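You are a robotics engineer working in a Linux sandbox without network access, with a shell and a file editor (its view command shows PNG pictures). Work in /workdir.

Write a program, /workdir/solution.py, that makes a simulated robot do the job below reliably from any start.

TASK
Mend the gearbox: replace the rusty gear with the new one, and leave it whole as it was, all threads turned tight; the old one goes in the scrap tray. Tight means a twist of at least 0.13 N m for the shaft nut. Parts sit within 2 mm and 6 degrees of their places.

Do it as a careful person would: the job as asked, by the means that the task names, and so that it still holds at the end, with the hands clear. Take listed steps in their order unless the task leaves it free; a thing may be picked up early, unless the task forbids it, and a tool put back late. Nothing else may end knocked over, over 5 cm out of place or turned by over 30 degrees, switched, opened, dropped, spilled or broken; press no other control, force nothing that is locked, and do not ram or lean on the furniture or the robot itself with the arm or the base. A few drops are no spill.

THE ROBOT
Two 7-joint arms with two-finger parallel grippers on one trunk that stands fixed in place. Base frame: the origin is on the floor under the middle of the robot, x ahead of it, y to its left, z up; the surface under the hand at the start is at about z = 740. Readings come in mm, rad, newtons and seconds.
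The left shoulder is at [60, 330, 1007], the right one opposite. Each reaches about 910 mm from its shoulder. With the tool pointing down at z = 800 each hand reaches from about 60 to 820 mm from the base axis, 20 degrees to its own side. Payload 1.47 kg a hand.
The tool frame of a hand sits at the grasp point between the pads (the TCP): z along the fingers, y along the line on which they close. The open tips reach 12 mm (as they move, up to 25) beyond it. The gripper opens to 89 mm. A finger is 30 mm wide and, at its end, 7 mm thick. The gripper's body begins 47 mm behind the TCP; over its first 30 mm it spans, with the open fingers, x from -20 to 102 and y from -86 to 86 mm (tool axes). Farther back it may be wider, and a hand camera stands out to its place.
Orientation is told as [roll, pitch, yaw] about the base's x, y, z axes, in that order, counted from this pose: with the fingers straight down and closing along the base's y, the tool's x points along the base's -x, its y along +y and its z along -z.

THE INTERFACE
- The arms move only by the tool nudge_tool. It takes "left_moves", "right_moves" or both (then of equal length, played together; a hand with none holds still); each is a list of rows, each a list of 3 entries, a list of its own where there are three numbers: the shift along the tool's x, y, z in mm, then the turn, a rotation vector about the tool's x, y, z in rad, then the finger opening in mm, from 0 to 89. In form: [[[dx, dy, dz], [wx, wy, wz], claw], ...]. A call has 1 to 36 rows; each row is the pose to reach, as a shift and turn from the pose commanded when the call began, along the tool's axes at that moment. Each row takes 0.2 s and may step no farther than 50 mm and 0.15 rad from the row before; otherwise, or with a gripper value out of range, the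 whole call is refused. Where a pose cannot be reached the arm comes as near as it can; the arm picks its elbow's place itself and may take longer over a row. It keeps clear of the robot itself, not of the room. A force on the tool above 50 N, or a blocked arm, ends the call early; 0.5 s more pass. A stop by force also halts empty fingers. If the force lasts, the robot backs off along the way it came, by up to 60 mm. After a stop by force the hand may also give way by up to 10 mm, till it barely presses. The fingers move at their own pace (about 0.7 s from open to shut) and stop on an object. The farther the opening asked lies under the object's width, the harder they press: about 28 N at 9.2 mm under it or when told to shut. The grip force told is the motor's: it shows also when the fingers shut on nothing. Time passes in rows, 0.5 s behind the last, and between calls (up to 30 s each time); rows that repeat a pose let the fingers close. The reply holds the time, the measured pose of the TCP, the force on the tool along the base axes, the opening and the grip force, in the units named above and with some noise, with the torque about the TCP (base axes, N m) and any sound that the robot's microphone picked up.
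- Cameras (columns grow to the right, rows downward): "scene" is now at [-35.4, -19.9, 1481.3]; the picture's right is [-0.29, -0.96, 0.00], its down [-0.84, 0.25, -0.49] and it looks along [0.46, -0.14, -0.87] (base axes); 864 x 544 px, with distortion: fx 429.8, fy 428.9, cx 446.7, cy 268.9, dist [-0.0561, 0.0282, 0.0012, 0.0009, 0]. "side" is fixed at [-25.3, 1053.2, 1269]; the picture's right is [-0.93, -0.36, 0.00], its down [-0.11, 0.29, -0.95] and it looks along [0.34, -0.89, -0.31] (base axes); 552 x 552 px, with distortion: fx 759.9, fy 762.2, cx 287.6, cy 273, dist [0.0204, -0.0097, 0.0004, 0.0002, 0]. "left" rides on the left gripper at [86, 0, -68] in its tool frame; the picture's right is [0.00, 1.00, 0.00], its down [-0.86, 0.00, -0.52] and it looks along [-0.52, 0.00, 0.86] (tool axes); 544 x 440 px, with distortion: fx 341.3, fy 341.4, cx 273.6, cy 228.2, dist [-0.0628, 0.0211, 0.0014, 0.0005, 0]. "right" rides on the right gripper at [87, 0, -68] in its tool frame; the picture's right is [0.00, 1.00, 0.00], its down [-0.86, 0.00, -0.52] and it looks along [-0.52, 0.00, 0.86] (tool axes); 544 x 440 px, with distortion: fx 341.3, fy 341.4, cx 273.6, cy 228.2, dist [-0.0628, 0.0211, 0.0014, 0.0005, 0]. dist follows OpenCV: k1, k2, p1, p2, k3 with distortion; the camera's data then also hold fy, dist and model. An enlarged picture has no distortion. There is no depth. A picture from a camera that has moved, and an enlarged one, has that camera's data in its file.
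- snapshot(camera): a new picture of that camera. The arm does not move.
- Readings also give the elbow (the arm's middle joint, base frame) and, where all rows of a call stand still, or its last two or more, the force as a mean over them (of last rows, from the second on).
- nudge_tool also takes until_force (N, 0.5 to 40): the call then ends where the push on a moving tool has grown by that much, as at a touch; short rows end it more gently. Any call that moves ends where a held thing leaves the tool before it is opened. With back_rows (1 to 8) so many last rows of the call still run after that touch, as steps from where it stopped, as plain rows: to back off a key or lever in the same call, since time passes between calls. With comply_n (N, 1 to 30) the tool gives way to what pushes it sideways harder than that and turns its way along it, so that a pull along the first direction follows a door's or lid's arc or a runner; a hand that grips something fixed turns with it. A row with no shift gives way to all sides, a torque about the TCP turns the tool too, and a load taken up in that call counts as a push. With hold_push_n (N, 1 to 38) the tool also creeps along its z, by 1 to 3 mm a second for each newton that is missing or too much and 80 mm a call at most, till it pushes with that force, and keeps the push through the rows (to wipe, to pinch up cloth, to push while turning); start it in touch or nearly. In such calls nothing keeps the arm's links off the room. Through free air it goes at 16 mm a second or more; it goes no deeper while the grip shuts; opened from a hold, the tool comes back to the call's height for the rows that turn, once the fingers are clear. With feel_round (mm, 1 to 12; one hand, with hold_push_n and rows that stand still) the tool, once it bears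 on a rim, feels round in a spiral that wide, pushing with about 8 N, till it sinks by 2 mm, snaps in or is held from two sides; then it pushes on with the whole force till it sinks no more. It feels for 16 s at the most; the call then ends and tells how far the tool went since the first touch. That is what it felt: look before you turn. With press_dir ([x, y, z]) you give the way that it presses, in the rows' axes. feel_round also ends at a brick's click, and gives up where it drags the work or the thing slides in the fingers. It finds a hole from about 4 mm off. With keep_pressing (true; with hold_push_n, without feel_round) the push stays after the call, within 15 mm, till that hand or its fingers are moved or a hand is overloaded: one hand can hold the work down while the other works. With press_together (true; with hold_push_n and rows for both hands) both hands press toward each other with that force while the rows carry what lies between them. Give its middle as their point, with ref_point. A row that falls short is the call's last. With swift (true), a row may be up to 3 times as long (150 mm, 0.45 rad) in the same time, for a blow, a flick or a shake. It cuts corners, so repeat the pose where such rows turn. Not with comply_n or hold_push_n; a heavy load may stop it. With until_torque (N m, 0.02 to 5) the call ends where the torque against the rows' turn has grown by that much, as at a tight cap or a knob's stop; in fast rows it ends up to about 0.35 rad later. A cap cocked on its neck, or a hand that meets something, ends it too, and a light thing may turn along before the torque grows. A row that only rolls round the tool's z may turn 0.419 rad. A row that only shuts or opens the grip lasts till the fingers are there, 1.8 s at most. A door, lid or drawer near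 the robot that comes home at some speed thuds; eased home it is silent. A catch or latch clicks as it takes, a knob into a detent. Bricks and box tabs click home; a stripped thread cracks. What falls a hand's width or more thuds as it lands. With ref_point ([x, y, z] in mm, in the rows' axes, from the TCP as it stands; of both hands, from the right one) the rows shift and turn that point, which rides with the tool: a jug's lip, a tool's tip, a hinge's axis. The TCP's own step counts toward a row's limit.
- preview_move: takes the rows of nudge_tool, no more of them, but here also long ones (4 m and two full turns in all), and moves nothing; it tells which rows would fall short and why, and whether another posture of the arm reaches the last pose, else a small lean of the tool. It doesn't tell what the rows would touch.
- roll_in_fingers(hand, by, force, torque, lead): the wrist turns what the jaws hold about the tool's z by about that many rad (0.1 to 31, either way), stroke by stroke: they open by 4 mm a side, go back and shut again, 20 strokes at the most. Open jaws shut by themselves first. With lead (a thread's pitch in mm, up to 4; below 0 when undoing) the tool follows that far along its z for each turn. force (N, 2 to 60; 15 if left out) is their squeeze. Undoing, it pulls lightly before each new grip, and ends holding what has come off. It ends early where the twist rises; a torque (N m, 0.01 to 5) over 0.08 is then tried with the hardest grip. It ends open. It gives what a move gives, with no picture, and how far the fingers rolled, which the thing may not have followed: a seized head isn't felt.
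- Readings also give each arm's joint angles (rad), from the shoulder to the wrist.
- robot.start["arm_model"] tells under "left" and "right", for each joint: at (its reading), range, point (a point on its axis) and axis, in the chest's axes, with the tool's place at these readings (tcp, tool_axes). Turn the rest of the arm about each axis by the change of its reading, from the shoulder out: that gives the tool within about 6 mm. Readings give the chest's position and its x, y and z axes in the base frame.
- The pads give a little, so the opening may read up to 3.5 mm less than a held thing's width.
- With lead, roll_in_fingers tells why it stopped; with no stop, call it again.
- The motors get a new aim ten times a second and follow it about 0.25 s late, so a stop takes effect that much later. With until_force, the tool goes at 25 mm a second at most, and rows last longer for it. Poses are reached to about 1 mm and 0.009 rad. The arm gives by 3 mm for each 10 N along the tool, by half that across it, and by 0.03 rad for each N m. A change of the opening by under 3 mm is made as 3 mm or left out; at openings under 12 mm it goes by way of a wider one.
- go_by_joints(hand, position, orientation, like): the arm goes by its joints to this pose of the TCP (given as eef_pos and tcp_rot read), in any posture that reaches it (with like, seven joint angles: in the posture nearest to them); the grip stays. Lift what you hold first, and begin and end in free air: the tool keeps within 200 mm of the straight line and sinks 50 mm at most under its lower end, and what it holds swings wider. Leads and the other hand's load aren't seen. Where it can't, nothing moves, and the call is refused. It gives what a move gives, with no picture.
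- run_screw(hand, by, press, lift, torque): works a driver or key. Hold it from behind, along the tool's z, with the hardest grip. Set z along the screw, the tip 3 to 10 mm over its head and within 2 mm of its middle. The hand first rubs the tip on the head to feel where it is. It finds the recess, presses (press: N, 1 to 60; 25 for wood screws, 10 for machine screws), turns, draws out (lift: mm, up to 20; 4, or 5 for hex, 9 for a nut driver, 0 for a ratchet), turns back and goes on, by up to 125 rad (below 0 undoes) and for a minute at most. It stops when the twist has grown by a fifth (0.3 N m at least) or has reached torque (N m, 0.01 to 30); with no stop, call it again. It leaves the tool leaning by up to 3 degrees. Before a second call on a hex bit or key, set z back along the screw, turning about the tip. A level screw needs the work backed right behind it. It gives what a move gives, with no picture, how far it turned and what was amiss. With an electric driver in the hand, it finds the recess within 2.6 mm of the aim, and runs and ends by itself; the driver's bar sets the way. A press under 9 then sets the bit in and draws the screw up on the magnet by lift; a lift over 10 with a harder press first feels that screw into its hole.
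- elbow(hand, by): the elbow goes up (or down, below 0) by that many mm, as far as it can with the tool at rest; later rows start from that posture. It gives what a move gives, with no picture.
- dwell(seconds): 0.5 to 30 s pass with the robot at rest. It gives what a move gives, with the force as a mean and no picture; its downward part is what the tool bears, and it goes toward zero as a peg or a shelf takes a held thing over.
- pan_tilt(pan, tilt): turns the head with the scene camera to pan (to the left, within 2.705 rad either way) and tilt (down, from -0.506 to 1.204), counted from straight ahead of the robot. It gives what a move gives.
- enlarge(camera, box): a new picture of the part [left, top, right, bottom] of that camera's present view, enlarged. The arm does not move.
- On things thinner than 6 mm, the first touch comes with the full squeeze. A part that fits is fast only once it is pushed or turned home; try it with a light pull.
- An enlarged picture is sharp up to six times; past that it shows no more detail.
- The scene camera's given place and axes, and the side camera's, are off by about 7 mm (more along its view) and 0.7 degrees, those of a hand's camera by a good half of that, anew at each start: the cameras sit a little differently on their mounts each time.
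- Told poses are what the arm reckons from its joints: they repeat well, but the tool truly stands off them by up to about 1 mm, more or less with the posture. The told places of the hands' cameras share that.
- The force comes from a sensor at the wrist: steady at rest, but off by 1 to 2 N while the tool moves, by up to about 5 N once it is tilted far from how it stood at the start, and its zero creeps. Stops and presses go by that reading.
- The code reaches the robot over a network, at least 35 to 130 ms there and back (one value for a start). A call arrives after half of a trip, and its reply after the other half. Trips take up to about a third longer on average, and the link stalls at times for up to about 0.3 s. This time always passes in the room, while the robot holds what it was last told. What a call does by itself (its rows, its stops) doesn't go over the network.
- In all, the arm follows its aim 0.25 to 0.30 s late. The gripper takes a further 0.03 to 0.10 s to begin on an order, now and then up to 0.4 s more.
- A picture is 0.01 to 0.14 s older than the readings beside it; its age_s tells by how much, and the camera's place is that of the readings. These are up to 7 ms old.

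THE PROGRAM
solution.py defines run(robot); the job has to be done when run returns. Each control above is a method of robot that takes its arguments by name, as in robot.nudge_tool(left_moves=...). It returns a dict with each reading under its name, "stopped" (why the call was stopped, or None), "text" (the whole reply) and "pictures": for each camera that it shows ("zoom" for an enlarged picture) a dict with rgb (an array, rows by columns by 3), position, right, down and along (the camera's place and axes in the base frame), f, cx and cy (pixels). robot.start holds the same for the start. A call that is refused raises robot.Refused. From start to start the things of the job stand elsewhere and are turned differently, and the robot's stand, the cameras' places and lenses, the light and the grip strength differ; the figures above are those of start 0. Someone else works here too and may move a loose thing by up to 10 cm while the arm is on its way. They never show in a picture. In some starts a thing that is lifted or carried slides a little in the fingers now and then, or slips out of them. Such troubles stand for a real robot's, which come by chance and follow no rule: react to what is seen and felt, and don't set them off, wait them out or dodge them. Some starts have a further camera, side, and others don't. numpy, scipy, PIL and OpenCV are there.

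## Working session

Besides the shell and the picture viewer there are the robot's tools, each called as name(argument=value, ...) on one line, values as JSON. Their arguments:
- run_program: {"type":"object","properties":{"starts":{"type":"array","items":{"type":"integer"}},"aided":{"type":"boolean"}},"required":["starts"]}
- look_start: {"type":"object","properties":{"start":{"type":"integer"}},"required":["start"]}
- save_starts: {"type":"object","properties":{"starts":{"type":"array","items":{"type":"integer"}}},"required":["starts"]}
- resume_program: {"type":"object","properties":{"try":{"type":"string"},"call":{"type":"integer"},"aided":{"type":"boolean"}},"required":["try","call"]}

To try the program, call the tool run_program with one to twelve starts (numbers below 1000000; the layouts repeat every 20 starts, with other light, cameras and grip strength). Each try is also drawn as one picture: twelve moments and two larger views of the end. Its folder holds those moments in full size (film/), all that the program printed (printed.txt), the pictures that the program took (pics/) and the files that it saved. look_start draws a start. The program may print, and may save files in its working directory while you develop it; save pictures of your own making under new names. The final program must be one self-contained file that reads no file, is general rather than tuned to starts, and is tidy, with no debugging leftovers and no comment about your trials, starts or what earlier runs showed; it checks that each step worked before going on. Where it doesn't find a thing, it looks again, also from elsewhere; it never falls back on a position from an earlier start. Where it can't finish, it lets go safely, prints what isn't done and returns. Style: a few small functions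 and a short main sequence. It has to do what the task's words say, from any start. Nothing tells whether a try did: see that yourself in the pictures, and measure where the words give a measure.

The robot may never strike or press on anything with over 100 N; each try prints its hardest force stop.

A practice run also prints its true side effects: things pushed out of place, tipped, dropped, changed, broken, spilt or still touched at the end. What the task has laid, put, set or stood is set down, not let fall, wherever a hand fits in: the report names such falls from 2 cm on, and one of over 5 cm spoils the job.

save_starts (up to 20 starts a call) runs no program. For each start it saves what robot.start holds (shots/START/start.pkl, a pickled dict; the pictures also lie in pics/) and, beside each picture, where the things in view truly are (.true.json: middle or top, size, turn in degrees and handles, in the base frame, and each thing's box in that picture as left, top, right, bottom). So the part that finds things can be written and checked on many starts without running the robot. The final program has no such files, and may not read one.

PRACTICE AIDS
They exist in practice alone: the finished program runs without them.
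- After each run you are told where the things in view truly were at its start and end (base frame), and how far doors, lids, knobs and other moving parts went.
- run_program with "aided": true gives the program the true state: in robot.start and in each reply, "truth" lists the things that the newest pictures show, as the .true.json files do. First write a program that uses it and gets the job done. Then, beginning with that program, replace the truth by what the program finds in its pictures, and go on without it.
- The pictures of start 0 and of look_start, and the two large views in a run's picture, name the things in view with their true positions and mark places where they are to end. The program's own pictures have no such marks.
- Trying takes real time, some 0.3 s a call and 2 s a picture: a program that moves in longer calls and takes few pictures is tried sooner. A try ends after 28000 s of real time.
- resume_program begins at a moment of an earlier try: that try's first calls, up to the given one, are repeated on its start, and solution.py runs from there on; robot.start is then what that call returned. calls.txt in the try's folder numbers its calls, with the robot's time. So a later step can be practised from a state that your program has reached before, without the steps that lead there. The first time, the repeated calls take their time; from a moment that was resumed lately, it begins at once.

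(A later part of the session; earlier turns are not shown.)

run_program(starts=[312,313,314,315,316,317,318,319,1320,2321,3322,4323])

```text
start 312: the program ran to its end; ended at 481 s after 283 calls; force stops 0; side effects: none; picture: runs/031_start312/film.png
truly, at the start (base frame, mm): new gear middle [405.0, 288.0, 766.0], turned -90.0 degrees; blue-ringed gear middle [465.0, -81.0, 799.0], turned -90.0 degrees; yellow-ringed gear middle [465.0, -81.0, 812.0], turned -90.0 degrees; red-ringed gear middle [465.0, -81.0, 825.0], turned -90.0 degrees; bridge plate middle [465.0, -60.0, 836.0], turned -90.0 degrees; shaft nut middle [465.0, -81.0, 848.0], turned -90.0 degrees; rusty gear middle [465.0, -81.0, 786.0], turned -90.0 degrees; scrap tray top [405.0, -335.0, 744.0], turned -77.0 degrees; gearbox case middle [465.0, -60.0, 796.0], turned -90.0 degrees; spare gear board middle [365.0, 208.0, 752.0], turned -90.0 degrees; scrap tray middle [405.0, -335.0, 757.0], turned -77.0 degrees; yellow wiping cloth middle [594.0, 241.0, 756.0], its own corners [[553.0, 278.0, 741.0], [639.0, 248.0, 741.0], [536.0, 186.0, 766.0], [487.0, 280.0, 742.0]], 32% lying open; gearbox leaflet middle [725.0, -50.0, 873.0], turned -90.0 degrees
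truly, at the end (base frame, mm): new gear middle [465.0, -81.0, 786.0], turned -90.0 degrees; blue-ringed gear middle [465.0, -81.0, 799.0], turned -90.0 degrees; yellow-ringed gear middle [465.0, -80.0, 812.0], turned -90.0 degrees; red-ringed gear middle [465.0, -81.0, 825.0], turned -90.0 degrees; bridge plate middle [466.0, -60.0, 836.0], turned -90.0 degrees; shaft nut middle [465.0, -81.0, 848.0], turned 129.0 degrees; rusty gear middle [406.0, -334.0, 750.0], turned -122.0 degrees; scrap tray top [405.0, -335.0, 744.0], turned -77.0 degrees; scrap tray middle [405.0, -335.0, 757.0], turned -77.0 degrees
The nut is on its seat, tightened to 0.25 N m.

start 313: the program ran to its end; ended at 439 s after 246 calls; force stops 0; side effects: none; picture: runs/031_start313/film.png
truly, at the start (base frame, mm): new gear middle [365.0, 345.0, 766.0], turned -86.0 degrees; blue-ringed gear middle [415.0, -31.0, 799.0], turned -90.0 degrees; yellow-ringed gear middle [415.0, -31.0, 812.0], turned -90.0 degrees; red-ringed gear middle [415.0, -31.0, 825.0], turned -90.0 degrees; bridge plate middle [415.0, -10.0, 836.0], turned -90.0 degrees; shaft nut middle [415.0, -31.0, 848.0], turned -90.0 degrees; rusty gear middle [415.0, -31.0, 786.0], turned -90.0 degrees; scrap tray top [329.0, -249.0, 744.0], turned -115.0 degrees; spare gear board middle [331.0, 263.0, 752.0], turned -86.0 degrees; scrap tray middle [329.0, -249.0, 757.0], turned -115.0 degrees; gearbox case middle [415.0, -10.0, 796.0], turned -90.0 degrees; yellow wiping cloth middle [544.0, 291.0, 756.0], its own corners [[504.0, 328.0, 741.0], [590.0, 298.0, 741.0], [486.0, 236.0, 766.0], [437.0, 330.0, 742.0]], 32% lying open
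truly, at the end (base frame, mm): new gear middle [415.0, -31.0, 786.0], turned -90.0 degrees; blue-ringed gear middle [415.0, -31.0, 799.0], turned -91.0 degrees; yellow-ringed gear middle [415.0, -31.0, 812.0], turned -90.0 degrees; red-ringed gear middle [415.0, -31.0, 825.0], turned -91.0 degrees; bridge plate middle [415.0, -11.0, 836.0], turned -91.0 degrees; shaft nut middle [415.0, -31.0, 848.0], turned 106.0 degrees; rusty gear middle [329.0, -251.0, 750.0], turned -70.0 degrees; scrap tray top [329.0, -249.0, 744.0], turned -115.0 degrees; white wiping cloth middle [528.0, 521.0, 763.0], its own corners [[542.0, 430.0, 741.0], [554.0, 515.0, 741.0], [535.0, 605.0, 741.0], [525.0, 448.0, 749.0]], 18% lying open; spare gear board middle [331.0, 263.0, 752.0], turned -86.0 degrees; scrap tray middle [329.0, -249.0, 757.0], turned -115.0 degrees
The nut is on its seat, tightened to 0.27 N m.

start 314: the program ran to its end; ended at 438 s after 243 calls; force stops 0; side effects: none; picture: runs/031_start314/film.png
truly, at the start (base frame, mm): new gear middle [413.0, 543.0, 766.0], turned -86.0 degrees; blue-ringed gear middle [465.0, 119.0, 799.0], turned -90.0 degrees; yellow-ringed gear middle [465.0, 119.0, 812.0], turned -90.0 degrees; red-ringed gear middle [465.0, 119.0, 825.0], turned -90.0 degrees; bridge plate middle [465.0, 140.0, 836.0], turned -90.0 degrees; shaft nut middle [465.0, 119.0, 848.0], turned -90.0 degrees; rusty gear middle [465.0, 119.0, 786.0], turned -90.0 degrees; scrap tray top [378.0, -176.0, 744.0], turned -85.0 degrees; spare gear board middle [379.0, 460.0, 752.0], turned -86.0 degrees; yellow wiping cloth middle [594.0, 441.0, 756.0], its own corners [[554.0, 478.0, 741.0], [640.0, 448.0, 741.0], [536.0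, 386.0, 766.0], [487.0, 480.0, 742.0]], 32% lying open; gearbox case middle [465.0, 140.0, 796.0], turned -90.0 degrees; scrap tray middle [378.0, -176.0, 757.0], turned -85.0 degrees; gearbox leaflet middle [737.0, 164.0, 873.0], turned -89.0 degrees
truly, at the end (base frame, mm): new gear middle [465.0, 119.0, 786.0], turned -90.0 degrees; blue-ringed gear middle [465.0, 119.0, 799.0], turned -90.0 degrees; yellow-ringed gear middle [465.0, 119.0, 812.0], turned -90.0 degrees; red-ringed gear middle [465.0, 119.0, 825.0], turned -90.0 degrees; bridge plate middle [465.0, 140.0, 836.0], turned -90.0 degrees; shaft nut middle [465.0, 119.0, 848.0], turned 125.0 degrees; rusty gear middle [380.0, -177.0, 750.0], turned -40.0 degrees; scrap tray top [378.0, -176.0, 744.0], turned -85.0 degrees; spare gear board middle [379.0, 460.0, 752.0], turned -86.0 degrees
The nut is on its seat, tightened to 0.28 N m.

start 315: the program ran to its end; ended at 426 s after 243 calls; force stops 0; side effects: none; picture: runs/031_start315/film.png
truly, at the start (base frame, mm): new gear middle [360.0, 127.0, 766.0], turned -89.0 degrees; blue-ringed gear middle [415.0, -231.0, 799.0], turned -90.0 degrees; yellow-ringed gear middle [415.0, -231.0, 812.0], turned -90.0 degrees; red-ringed gear middle [415.0, -231.0, 825.0], turned -90.0 degrees; bridge plate middle [415.0, -210.0, 836.0], turned -90.0 degrees; shaft nut middle [415.0, -231.0, 848.0], turned -90.0 degrees; rusty gear middle [415.0, -231.0, 786.0], turned -90.0 degrees; scrap tray top [349.0, -509.0, 744.0], turned -76.0 degrees; spare gear board middle [320.0, 47.0, 752.0], turned -89.0 degrees; scrap tray middle [349.0, -509.0, 757.0], turned -76.0 degrees; gearbox case middle [415.0, -210.0, 796.0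], turned -90.0 degrees; yellow wiping cloth middle [544.0, 91.0, 756.0], its own corners [[504.0, 128.0, 741.0], [590.0, 98.0, 741.0], [486.0, 36.0, 766.0], [437.0, 130.0, 742.0]], 32% lying open; cloth tote middle [650.0, -585.0, 786.0], turned -90.0 degrees; gearbox leaflet middle [709.0, -181.0, 873.0], turned -90.0 degrees
truly, at the end (base frame, mm): new gear middle [415.0, -231.0, 786.0], turned -90.0 degrees; blue-ringed gear middle [415.0, -231.0, 799.0], turned -90.0 degrees; yellow-ringed gear middle [415.0, -231.0, 812.0], turned -91.0 degrees; red-ringed gear middle [415.0, -231.0, 825.0], turned -90.0 degrees; bridge plate middle [415.0, -211.0, 836.0], turned -91.0 degrees; shaft nut middle [415.0, -231.0, 848.0], turned 110.0 degrees; rusty gear middle [351.0, -511.0, 750.0], turned -120.0 degrees; scrap tray top [349.0, -509.0, 744.0], turned -76.0 degrees; scrap tray middle [349.0, -509.0, 757.0], turned -76.0 degrees
The nut is on its seat, tightened to 0.26 N m.

start 316: the program ran to its end; ended at 449 s after 254 calls; force stops 0; side effects: none; picture: runs/031_start316/film.png
truly, at the start (base frame, mm): new gear middle [354.0, 268.0, 766.0], turned -89.0 degrees; blue-ringed gear middle [415.0, -131.0, 799.0], turned -90.0 degrees; yellow-ringed gear middle [415.0, -131.0, 812.0], turned -90.0 degrees; red-ringed gear middle [415.0, -131.0, 825.0], turned -90.0 degrees; bridge plate middle [415.0, -110.0, 836.0], turned -90.0 degrees; shaft nut middle [415.0, -131.0, 848.0], turned -90.0 degrees; rusty gear middle [415.0, -131.0, 786.0], turned -90.0 degrees; scrap tray top [304.0, -402.0, 744.0], turned -96.0 degrees; scrap tray middle [304.0, -402.0, 757.0], turned -96.0 degrees; gearbox case middle [415.0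, -110.0, 796.0], turned -90.0 degrees; cloth tote middle [650.0, -485.0, 786.0], turned -90.0 degrees; spare gear board middle [316.0, 187.0, 752.0], turned -89.0 degrees; gearbox leaflet middle [716.0, -96.0, 873.0], turned -91.0 degrees
truly, at the end (base frame, mm): new gear middle [415.0, -131.0, 786.0], turned -90.0 degrees; blue-ringed gear middle [415.0, -130.0, 799.0], turned -90.0 degrees; yellow-ringed gear middle [415.0, -131.0, 812.0], turned -90.0 degrees; red-ringed gear middle [415.0, -131.0, 825.0], turned -90.0 degrees; bridge plate middle [416.0, -109.0, 836.0], turned -90.0 degrees; shaft nut middle [415.0, -131.0, 848.0], turned 127.0 degrees; rusty gear middle [306.0, -401.0, 750.0], turned -141.0 degrees; scrap tray top [304.0, -402.0, 744.0], turned -96.0 degrees; scrap tray middle [304.0, -402.0, 757.0], turned -96.0 degrees; white wiping cloth middle [528.0, 421.0, 763.0], its own corners [[542.0, 331.0, 741.0], [554.0, 415.0, 741.0], [535.0, 505.0, 741.0], [524.0, 348.0, 749.0]], 18% lying open
Setback: the fingers did not get round the blue-ringed gear
The nut is on its seat, tightened to 0.26 N m.

start 317: the program ran to its end; ended at 432 s after 242 calls; force stops 0; side effects: none; picture: runs/031_start317/film.png
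truly, at the start (base frame, mm): new gear middle [411.0, 214.0, 766.0], turned -90.0 degrees; blue-ringed gear middle [465.0, -181.0, 799.0], turned -90.0 degrees; yellow-ringed gear middle [465.0, -181.0, 812.0], turned -90.0 degrees; red-ringed gear middle [465.0, -181.0, 825.0], turned -90.0 degrees; bridge plate middle [465.0, -160.0, 836.0], turned -90.0 degrees; shaft nut middle [465.0, -181.0, 848.0], turned -90.0 degrees; rusty gear middle [465.0, -181.0, 786.0], turned -90.0 degrees; scrap tray top [371.0, -376.0, 744.0], turned -108.0 degrees; scrap tray middle [371.0, -376.0, 757.0], turned -108.0 degrees; spare gear board middle [371.0, 134.0, 752.0], turned -90.0 degrees; gearbox case middle [465.0, -160.0, 796.0], turned -90.0 degrees
truly, at the end (base frame, mm): new gear middle [465.0, -181.0, 786.0], turned -90.0 degrees; blue-ringed gear middle [465.0, -181.0, 799.0], turned -90.0 degrees; yellow-ringed gear middle [465.0, -181.0, 812.0], turned -91.0 degrees; red-ringed gear middle [465.0, -181.0, 825.0], turned -91.0 degrees; bridge plate middle [465.0, -160.0, 836.0], turned -91.0 degrees; shaft nut middle [465.0, -181.0, 848.0], turned 113.0 degrees; rusty gear middle [372.0, -374.0, 750.0], turned -153.0 degrees; scrap tray top [371.0, -376.0, 744.0], turned -108.0 degrees; scrap tray middle [371.0, -376.0, 757.0], turned -108.0 degrees
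The nut is on its seat, tightened to 0.26 N m.

start 318: the program ran to its end; ended at 468 s after 261 calls; force stops 0; side effects: none; picture: runs/031_start318/film.png
truly, at the start (base frame, mm): new gear middle [349.0, 485.0, 766.0], turned -83.0 degrees; blue-ringed gear middle [415.0, 69.0, 799.0], turned -90.0 degrees; yellow-ringed gear middle [415.0, 69.0, 812.0], turned -90.0 degrees; red-ringed gear middle [415.0, 69.0, 825.0], turned -90.0 degrees; bridge plate middle [415.0, 90.0, 836.0], turned -90.0 degrees; shaft nut middle [415.0, 69.0, 848.0], turned -90.0 degrees; rusty gear middle [415.0, 69.0, 786.0], turned -90.0 degrees; scrap tray top [304.0, -224.0, 744.0], turned -68.0 degrees; gearbox case middle [415.0, 90.0, 796.0], turned -90.0 degrees; spare gear board middle [319.0, 400.0, 752.0], turned -83.0 degrees; yellow wiping cloth middle [544.0, 391.0, 756.0], its own corners [[503.0, 428.0, 741.0], [589.0, 398.0, 741.0], [486.0, 336.0, 766.0], [437.0, 430.0, 742.0]], 32% lying open; scrap tray middle [304.0, -224.0, 757.0], turned -68.0 degrees; gearbox leaflet middle [703.0, 110.0, 873.0], turned -90.0 degrees
truly, at the end (base frame, mm): new gear middle [415.0, 69.0, 786.0], turned -90.0 degrees; blue-ringed gear middle [415.0, 69.0, 799.0], turned -90.0 degrees; yellow-ringed gear middle [415.0, 69.0, 812.0], turned -52.0 degrees; red-ringed gear middle [415.0, 69.0, 825.0], turned -90.0 degrees; bridge plate middle [415.0, 90.0, 836.0], turned -91.0 degrees; shaft nut middle [415.0, 69.0, 848.0], turned 119.0 degrees; rusty gear middle [305.0, -225.0, 750.0], turned -19.0 degrees; scrap tray top [304.0, -224.0, 744.0], turned -68.0 degrees; spare gear board middle [319.0, 400.0, 752.0], turned -83.0 degrees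; yellow wiping cloth middle [544.0, 391.0, 756.0], its own corners [[503.0, 428.0, 741.0], [589.0, 398.0, 741.0], [486.0, 336.0, 766.0], [437.0, 430.0, 742.0]], 32% lying open; white wiping cloth middle [528.0, 621.0, 763.0], its own corners [[542.0, 531.0, 741.0], [553.0, 615.0, 741.0], [535.0, 705.0, 741.0], [524.0, 548.0, 749.0]], 18% lying open
Setback: the yellow-ringed gear has left the fingers
The nut is on its seat, tightened to 0.27 N m.

start 319: the program ran to its end; ended at 520 s after 306 calls; force stops 0; side effects: none; picture: runs/031_start319/film.png
truly, at the start (base frame, mm): new gear middle [575.0, 288.0, 766.0], turned -89.0 degrees; blue-ringed gear middle [615.0, -81.0, 799.0], turned -90.0 degrees; yellow-ringed gear middle [615.0, -81.0, 812.0], turned -90.0 degrees; red-ringed gear middle [615.0, -81.0, 825.0], turned -90.0 degrees; bridge plate middle [615.0, -60.0, 836.0], turned -90.0 degrees; shaft nut middle [615.0, -81.0, 848.0], turned -90.0 degrees; rusty gear middle [615.0, -81.0, 786.0], turned -90.0 degrees; scrap tray top [560.0, -319.0, 744.0], turned -97.0 degrees; spare gear board middle [537.0, 208.0, 752.0], turned -89.0 degrees; gearbox case middle [615.0, -60.0, 796.0], turned -90.0 degrees; scrap tray middle [560.0, -319.0, 757.0], turned -97.0 degrees; yellow wiping cloth middle [744.0, 241.0, 756.0], its own corners [[703.0, 278.0, 741.0], [789.0, 248.0, 741.0], [686.0, 186.0, 766.0], [637.0, 280.0, 742.0]], 32% lying open
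truly, at the end (base frame, mm): new gear middle [615.0, -81.0, 786.0], turned -90.0 degrees; blue-ringed gear middle [615.0, -81.0, 799.0], turned -90.0 degrees; yellow-ringed gear middle [615.0, -81.0, 812.0], turned -90.0 degrees; red-ringed gear middle [615.0, -81.0, 825.0], turned -90.0 degrees; bridge plate middle [616.0, -60.0, 836.0], turned -90.0 degrees; shaft nut middle [615.0, -81.0, 848.0], turned 120.0 degrees; rusty gear middle [561.0, -318.0, 750.0], turned -142.0 degrees; scrap tray top [560.0, -319.0, 744.0], turned -97.0 degrees
Setback: the blue-ringed gear has left the fingers
Setback: the yellow-ringed gear has left the fingers
The nut is on its seat, tightened to 0.27 N m.

start 1320: the program ran to its end; ended at 478 s after 278 calls; force stops 0; side effects: none; picture: runs/031_start1320/film.png
truly, at the start (base frame, mm): new gear middle [369.0, 278.0, 766.0], turned -90.0 degrees; blue-ringed gear middle [415.0, -131.0, 799.0], turned -90.0 degrees; yellow-ringed gear middle [415.0, -131.0, 812.0], turned -90.0 degrees; red-ringed gear middle [415.0, -131.0, 825.0], turned -90.0 degrees; bridge plate middle [415.0, -110.0, 836.0], turned -90.0 degrees; shaft nut middle [415.0, -131.0, 848.0], turned -90.0 degrees; rusty gear middle [415.0, -131.0, 786.0], turned -90.0 degrees; scrap tray top [299.0, -418.0, 744.0], turned -89.0 degrees; gearbox case middle [415.0, -110.0, 796.0], turned -90.0 degrees; yellow wiping cloth middle [544.0, 191.0, 756.0], its own corners [[504.0, 228.0, 741.0], [590.0, 198.0, 741.0], [486.0, 136.0, 766.0], [437.0, 230.0, 742.0]], 32% lying open; gearbox leaflet middle [712.0, -89.0, 873.0], turned -95.0 degrees; spare gear board middle [329.0, 198.0, 752.0], turned -90.0 degrees; scrap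 tray middle [299.0, -418.0, 757.0], turned -89.0 degrees; red wiping cloth middle [724.0, 191.0, 761.0], its own corners [[807.0, 262.0, 741.0], [706.0, 220.0, 741.0], [646.0, 165.0, 741.0], [770.0, 202.0, 744.0]], 19% lying open; cloth tote middle [650.0, -485.0, 786.0], turned -90.0 degrees
truly, at the end (base frame, mm): new gear middle [415.0, -131.0, 786.0], turned -90.0 degrees; blue-ringed gear middle [415.0, -131.0, 799.0], turned -91.0 degrees; yellow-ringed gear middle [415.0, -131.0, 812.0], turned -91.0 degrees; red-ringed gear middle [415.0, -131.0, 825.0], turned -91.0 degrees; bridge plate middle [415.0, -110.0, 836.0], turned -91.0 degrees; shaft nut middle [415.0, -131.0, 848.0], turned 126.0 degrees; rusty gear middle [299.0, -416.0, 750.0], turned -134.0 degrees; scrap tray top [299.0, -418.0, 744.0], turned -89.0 degrees; scrap tray middle [299.0, -418.0, 757.0], turned -89.0 degrees; white wiping cloth middle [528.0, 421.0, 763.0], its own corners [[542.0, 330.0, 741.0], [554.0, 415.0, 741.0], [535.0, 505.0, 741.0], [525.0, 348.0, 749.0]], 18% lying open
The nut is on its seat, tightened to 0.25 N m.

start 2321: the program ran to its end; ended at 482 s after 278 calls; force stops 0; side effects: none; picture: runs/031_start2321/film.png
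truly, at the start (base frame, mm): new gear middle [560.0, 341.0, 766.0], turned -94.0 degrees; blue-ringed gear middle [615.0, -31.0, 799.0], turned -90.0 degrees; yellow-ringed gear middle [615.0, -31.0, 812.0], turned -90.0 degrees; red-ringed gear middle [615.0, -31.0, 825.0], turned -90.0 degrees; bridge plate middle [615.0, -10.0, 836.0], turned -90.0 degrees; shaft nut middle [615.0, -31.0, 848.0], turned -90.0 degrees; rusty gear middle [615.0, -31.0, 786.0], turned -90.0 degrees; scrap tray top [540.0, -293.0, 744.0], turned -67.0 degrees; scrap tray middle [540.0, -293.0, 757.0], turned -67.0 degrees; spare gear board middle [514.0, 264.0, 752.0], turned -94.0 degrees
truly, at the end (base frame, mm): new gear middle [615.0, -31.0, 786.0], turned -90.0 degrees; blue-ringed gear middle [615.0, -31.0, 799.0], turned -90.0 degrees; yellow-ringed gear middle [615.0, -31.0, 812.0], turned -90.0 degrees; red-ringed gear middle [615.0, -31.0, 825.0], turned -90.0 degrees; bridge plate middle [615.0, -10.0, 836.0], turned -90.0 degrees; shaft nut middle [615.0, -31.0, 848.0], turned 123.0 degrees; rusty gear middle [542.0, -292.0, 750.0], turned -112.0 degrees; scrap tray top [540.0, -293.0, 744.0], turned -67.0 degrees
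The nut is on its seat, tightened to 0.27 N m.

start 3322: the program ran to its end; ended at 481 s after 278 calls; force stops 0; side effects: none; picture: runs/031_start3322/film.png
truly, at the start (base frame, mm): new gear middle [524.0, 339.0, 766.0], turned -93.0 degrees; blue-ringed gear middle [565.0, -81.0, 799.0], turned -90.0 degrees; yellow-ringed gear middle [565.0, -81.0, 812.0], turned -90.0 degrees; red-ringed gear middle [565.0, -81.0, 825.0], turned -90.0 degrees; bridge plate middle [565.0, -60.0, 836.0], turned -90.0 degrees; shaft nut middle [565.0, -81.0, 848.0], turned -90.0 degrees; rusty gear middle [565.0, -81.0, 786.0], turned -90.0 degrees; scrap tray top [480.0, -338.0, 744.0], turned -106.0 degrees; scrap tray middle [480.0, -338.0, 757.0], turned -106.0 degrees; gearbox case middle [565.0, -60.0, 796.0], turned -90.0 degrees; spare gear board middle [480.0, 261.0, 752.0], turned -93.0 degrees
truly, at the end (base frame, mm): new gear middle [565.0, -81.0, 786.0], turned -90.0 degrees; blue-ringed gear middle [565.0, -81.0, 799.0], turned -90.0 degrees; yellow-ringed gear middle [565.0, -81.0, 812.0], turned -90.0 degrees; red-ringed gear middle [565.0, -81.0, 825.0], turned -90.0 degrees; bridge plate middle [566.0, -60.0, 836.0], turned -90.0 degrees; shaft nut middle [565.0, -81.0, 848.0], turned 121.0 degrees; rusty gear middle [480.0, -338.0, 750.0], turned -152.0 degrees; scrap tray top [480.0, -338.0, 744.0], turned -106.0 degrees; scrap tray middle [480.0, -338.0, 757.0], turned -106.0 degrees
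The nut is on its seat, tightened to 0.25 N m.

start 4323: the program ran to its end; ended at 489 s after 277 calls; force stops 0; side effects: none; picture: runs/031_start4323/film.png
truly, at the start (base frame, mm): new gear middle [524.0, 304.0, 766.0], turned -93.0 degrees; blue-ringed gear middle [565.0, -81.0, 799.0], turned -90.0 degrees; yellow-ringed gear middle [565.0, -81.0, 812.0], turned -90.0 degrees; red-ringed gear middle [565.0, -81.0, 825.0], turned -90.0 degrees; bridge plate middle [565.0, -60.0, 836.0], turned -90.0 degrees; shaft nut middle [565.0, -81.0, 848.0], turned -90.0 degrees; rusty gear middle [565.0, -81.0, 786.0], turned -90.0 degrees; scrap tray top [491.0, -305.0, 744.0], turned -64.0 degrees; scrap tray middle [491.0, -305.0, 757.0], turned -64.0 degrees; spare gear board middle [479.0, 227.0, 752.0], turned -93.0 degrees; gearbox case middle [565.0, -60.0, 796.0], turned -90.0 degrees
truly, at the end (base frame, mm): new gear middle [565.0, -81.0, 786.0], turned -90.0 degrees; blue-ringed gear middle [565.0, -81.0, 799.0], turned -90.0 degrees; yellow-ringed gear middle [565.0, -80.0, 812.0], turned -90.0 degrees; red-ringed gear middle [565.0, -81.0, 825.0], turned -90.0 degrees; bridge plate middle [566.0, -60.0, 836.0], turned -90.0 degrees; shaft nut middle [565.0, -81.0, 848.0], turned 122.0 degrees; rusty gear middle [492.0, -304.0, 750.0], turned -109.0 degrees; scrap tray top [491.0, -305.0, 744.0], turned -64.0 degrees
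The nut is on its seat, tightened to 0.26 N m.
```

View /workdir/runs/031_start318/film.png

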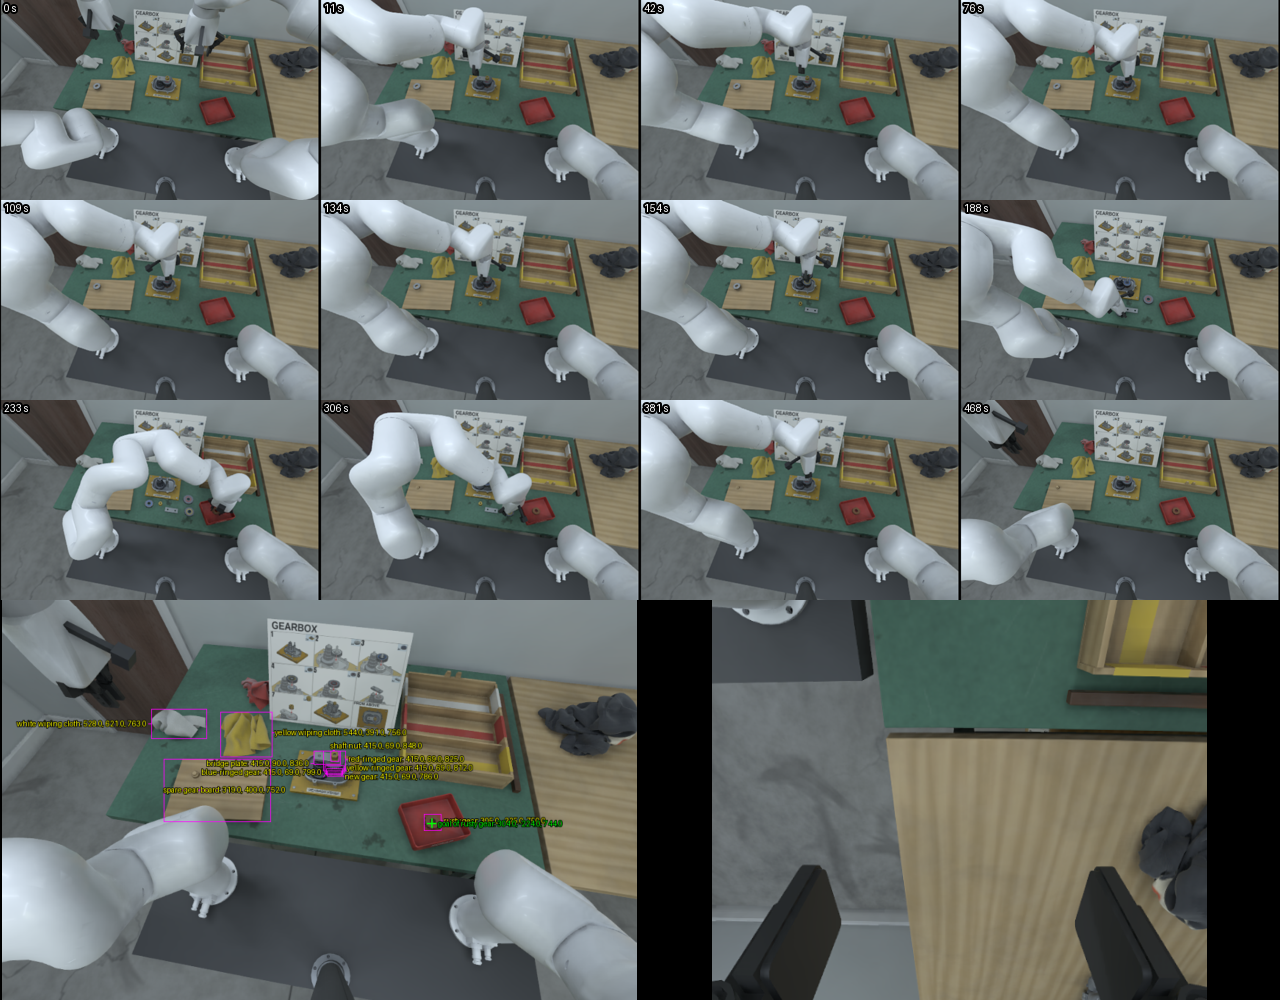

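```bash
cd /workdir; cp solution.py final_031.py; rm -rf src_bak31; cp -r src src_bak31
```

```text
(no output)
```

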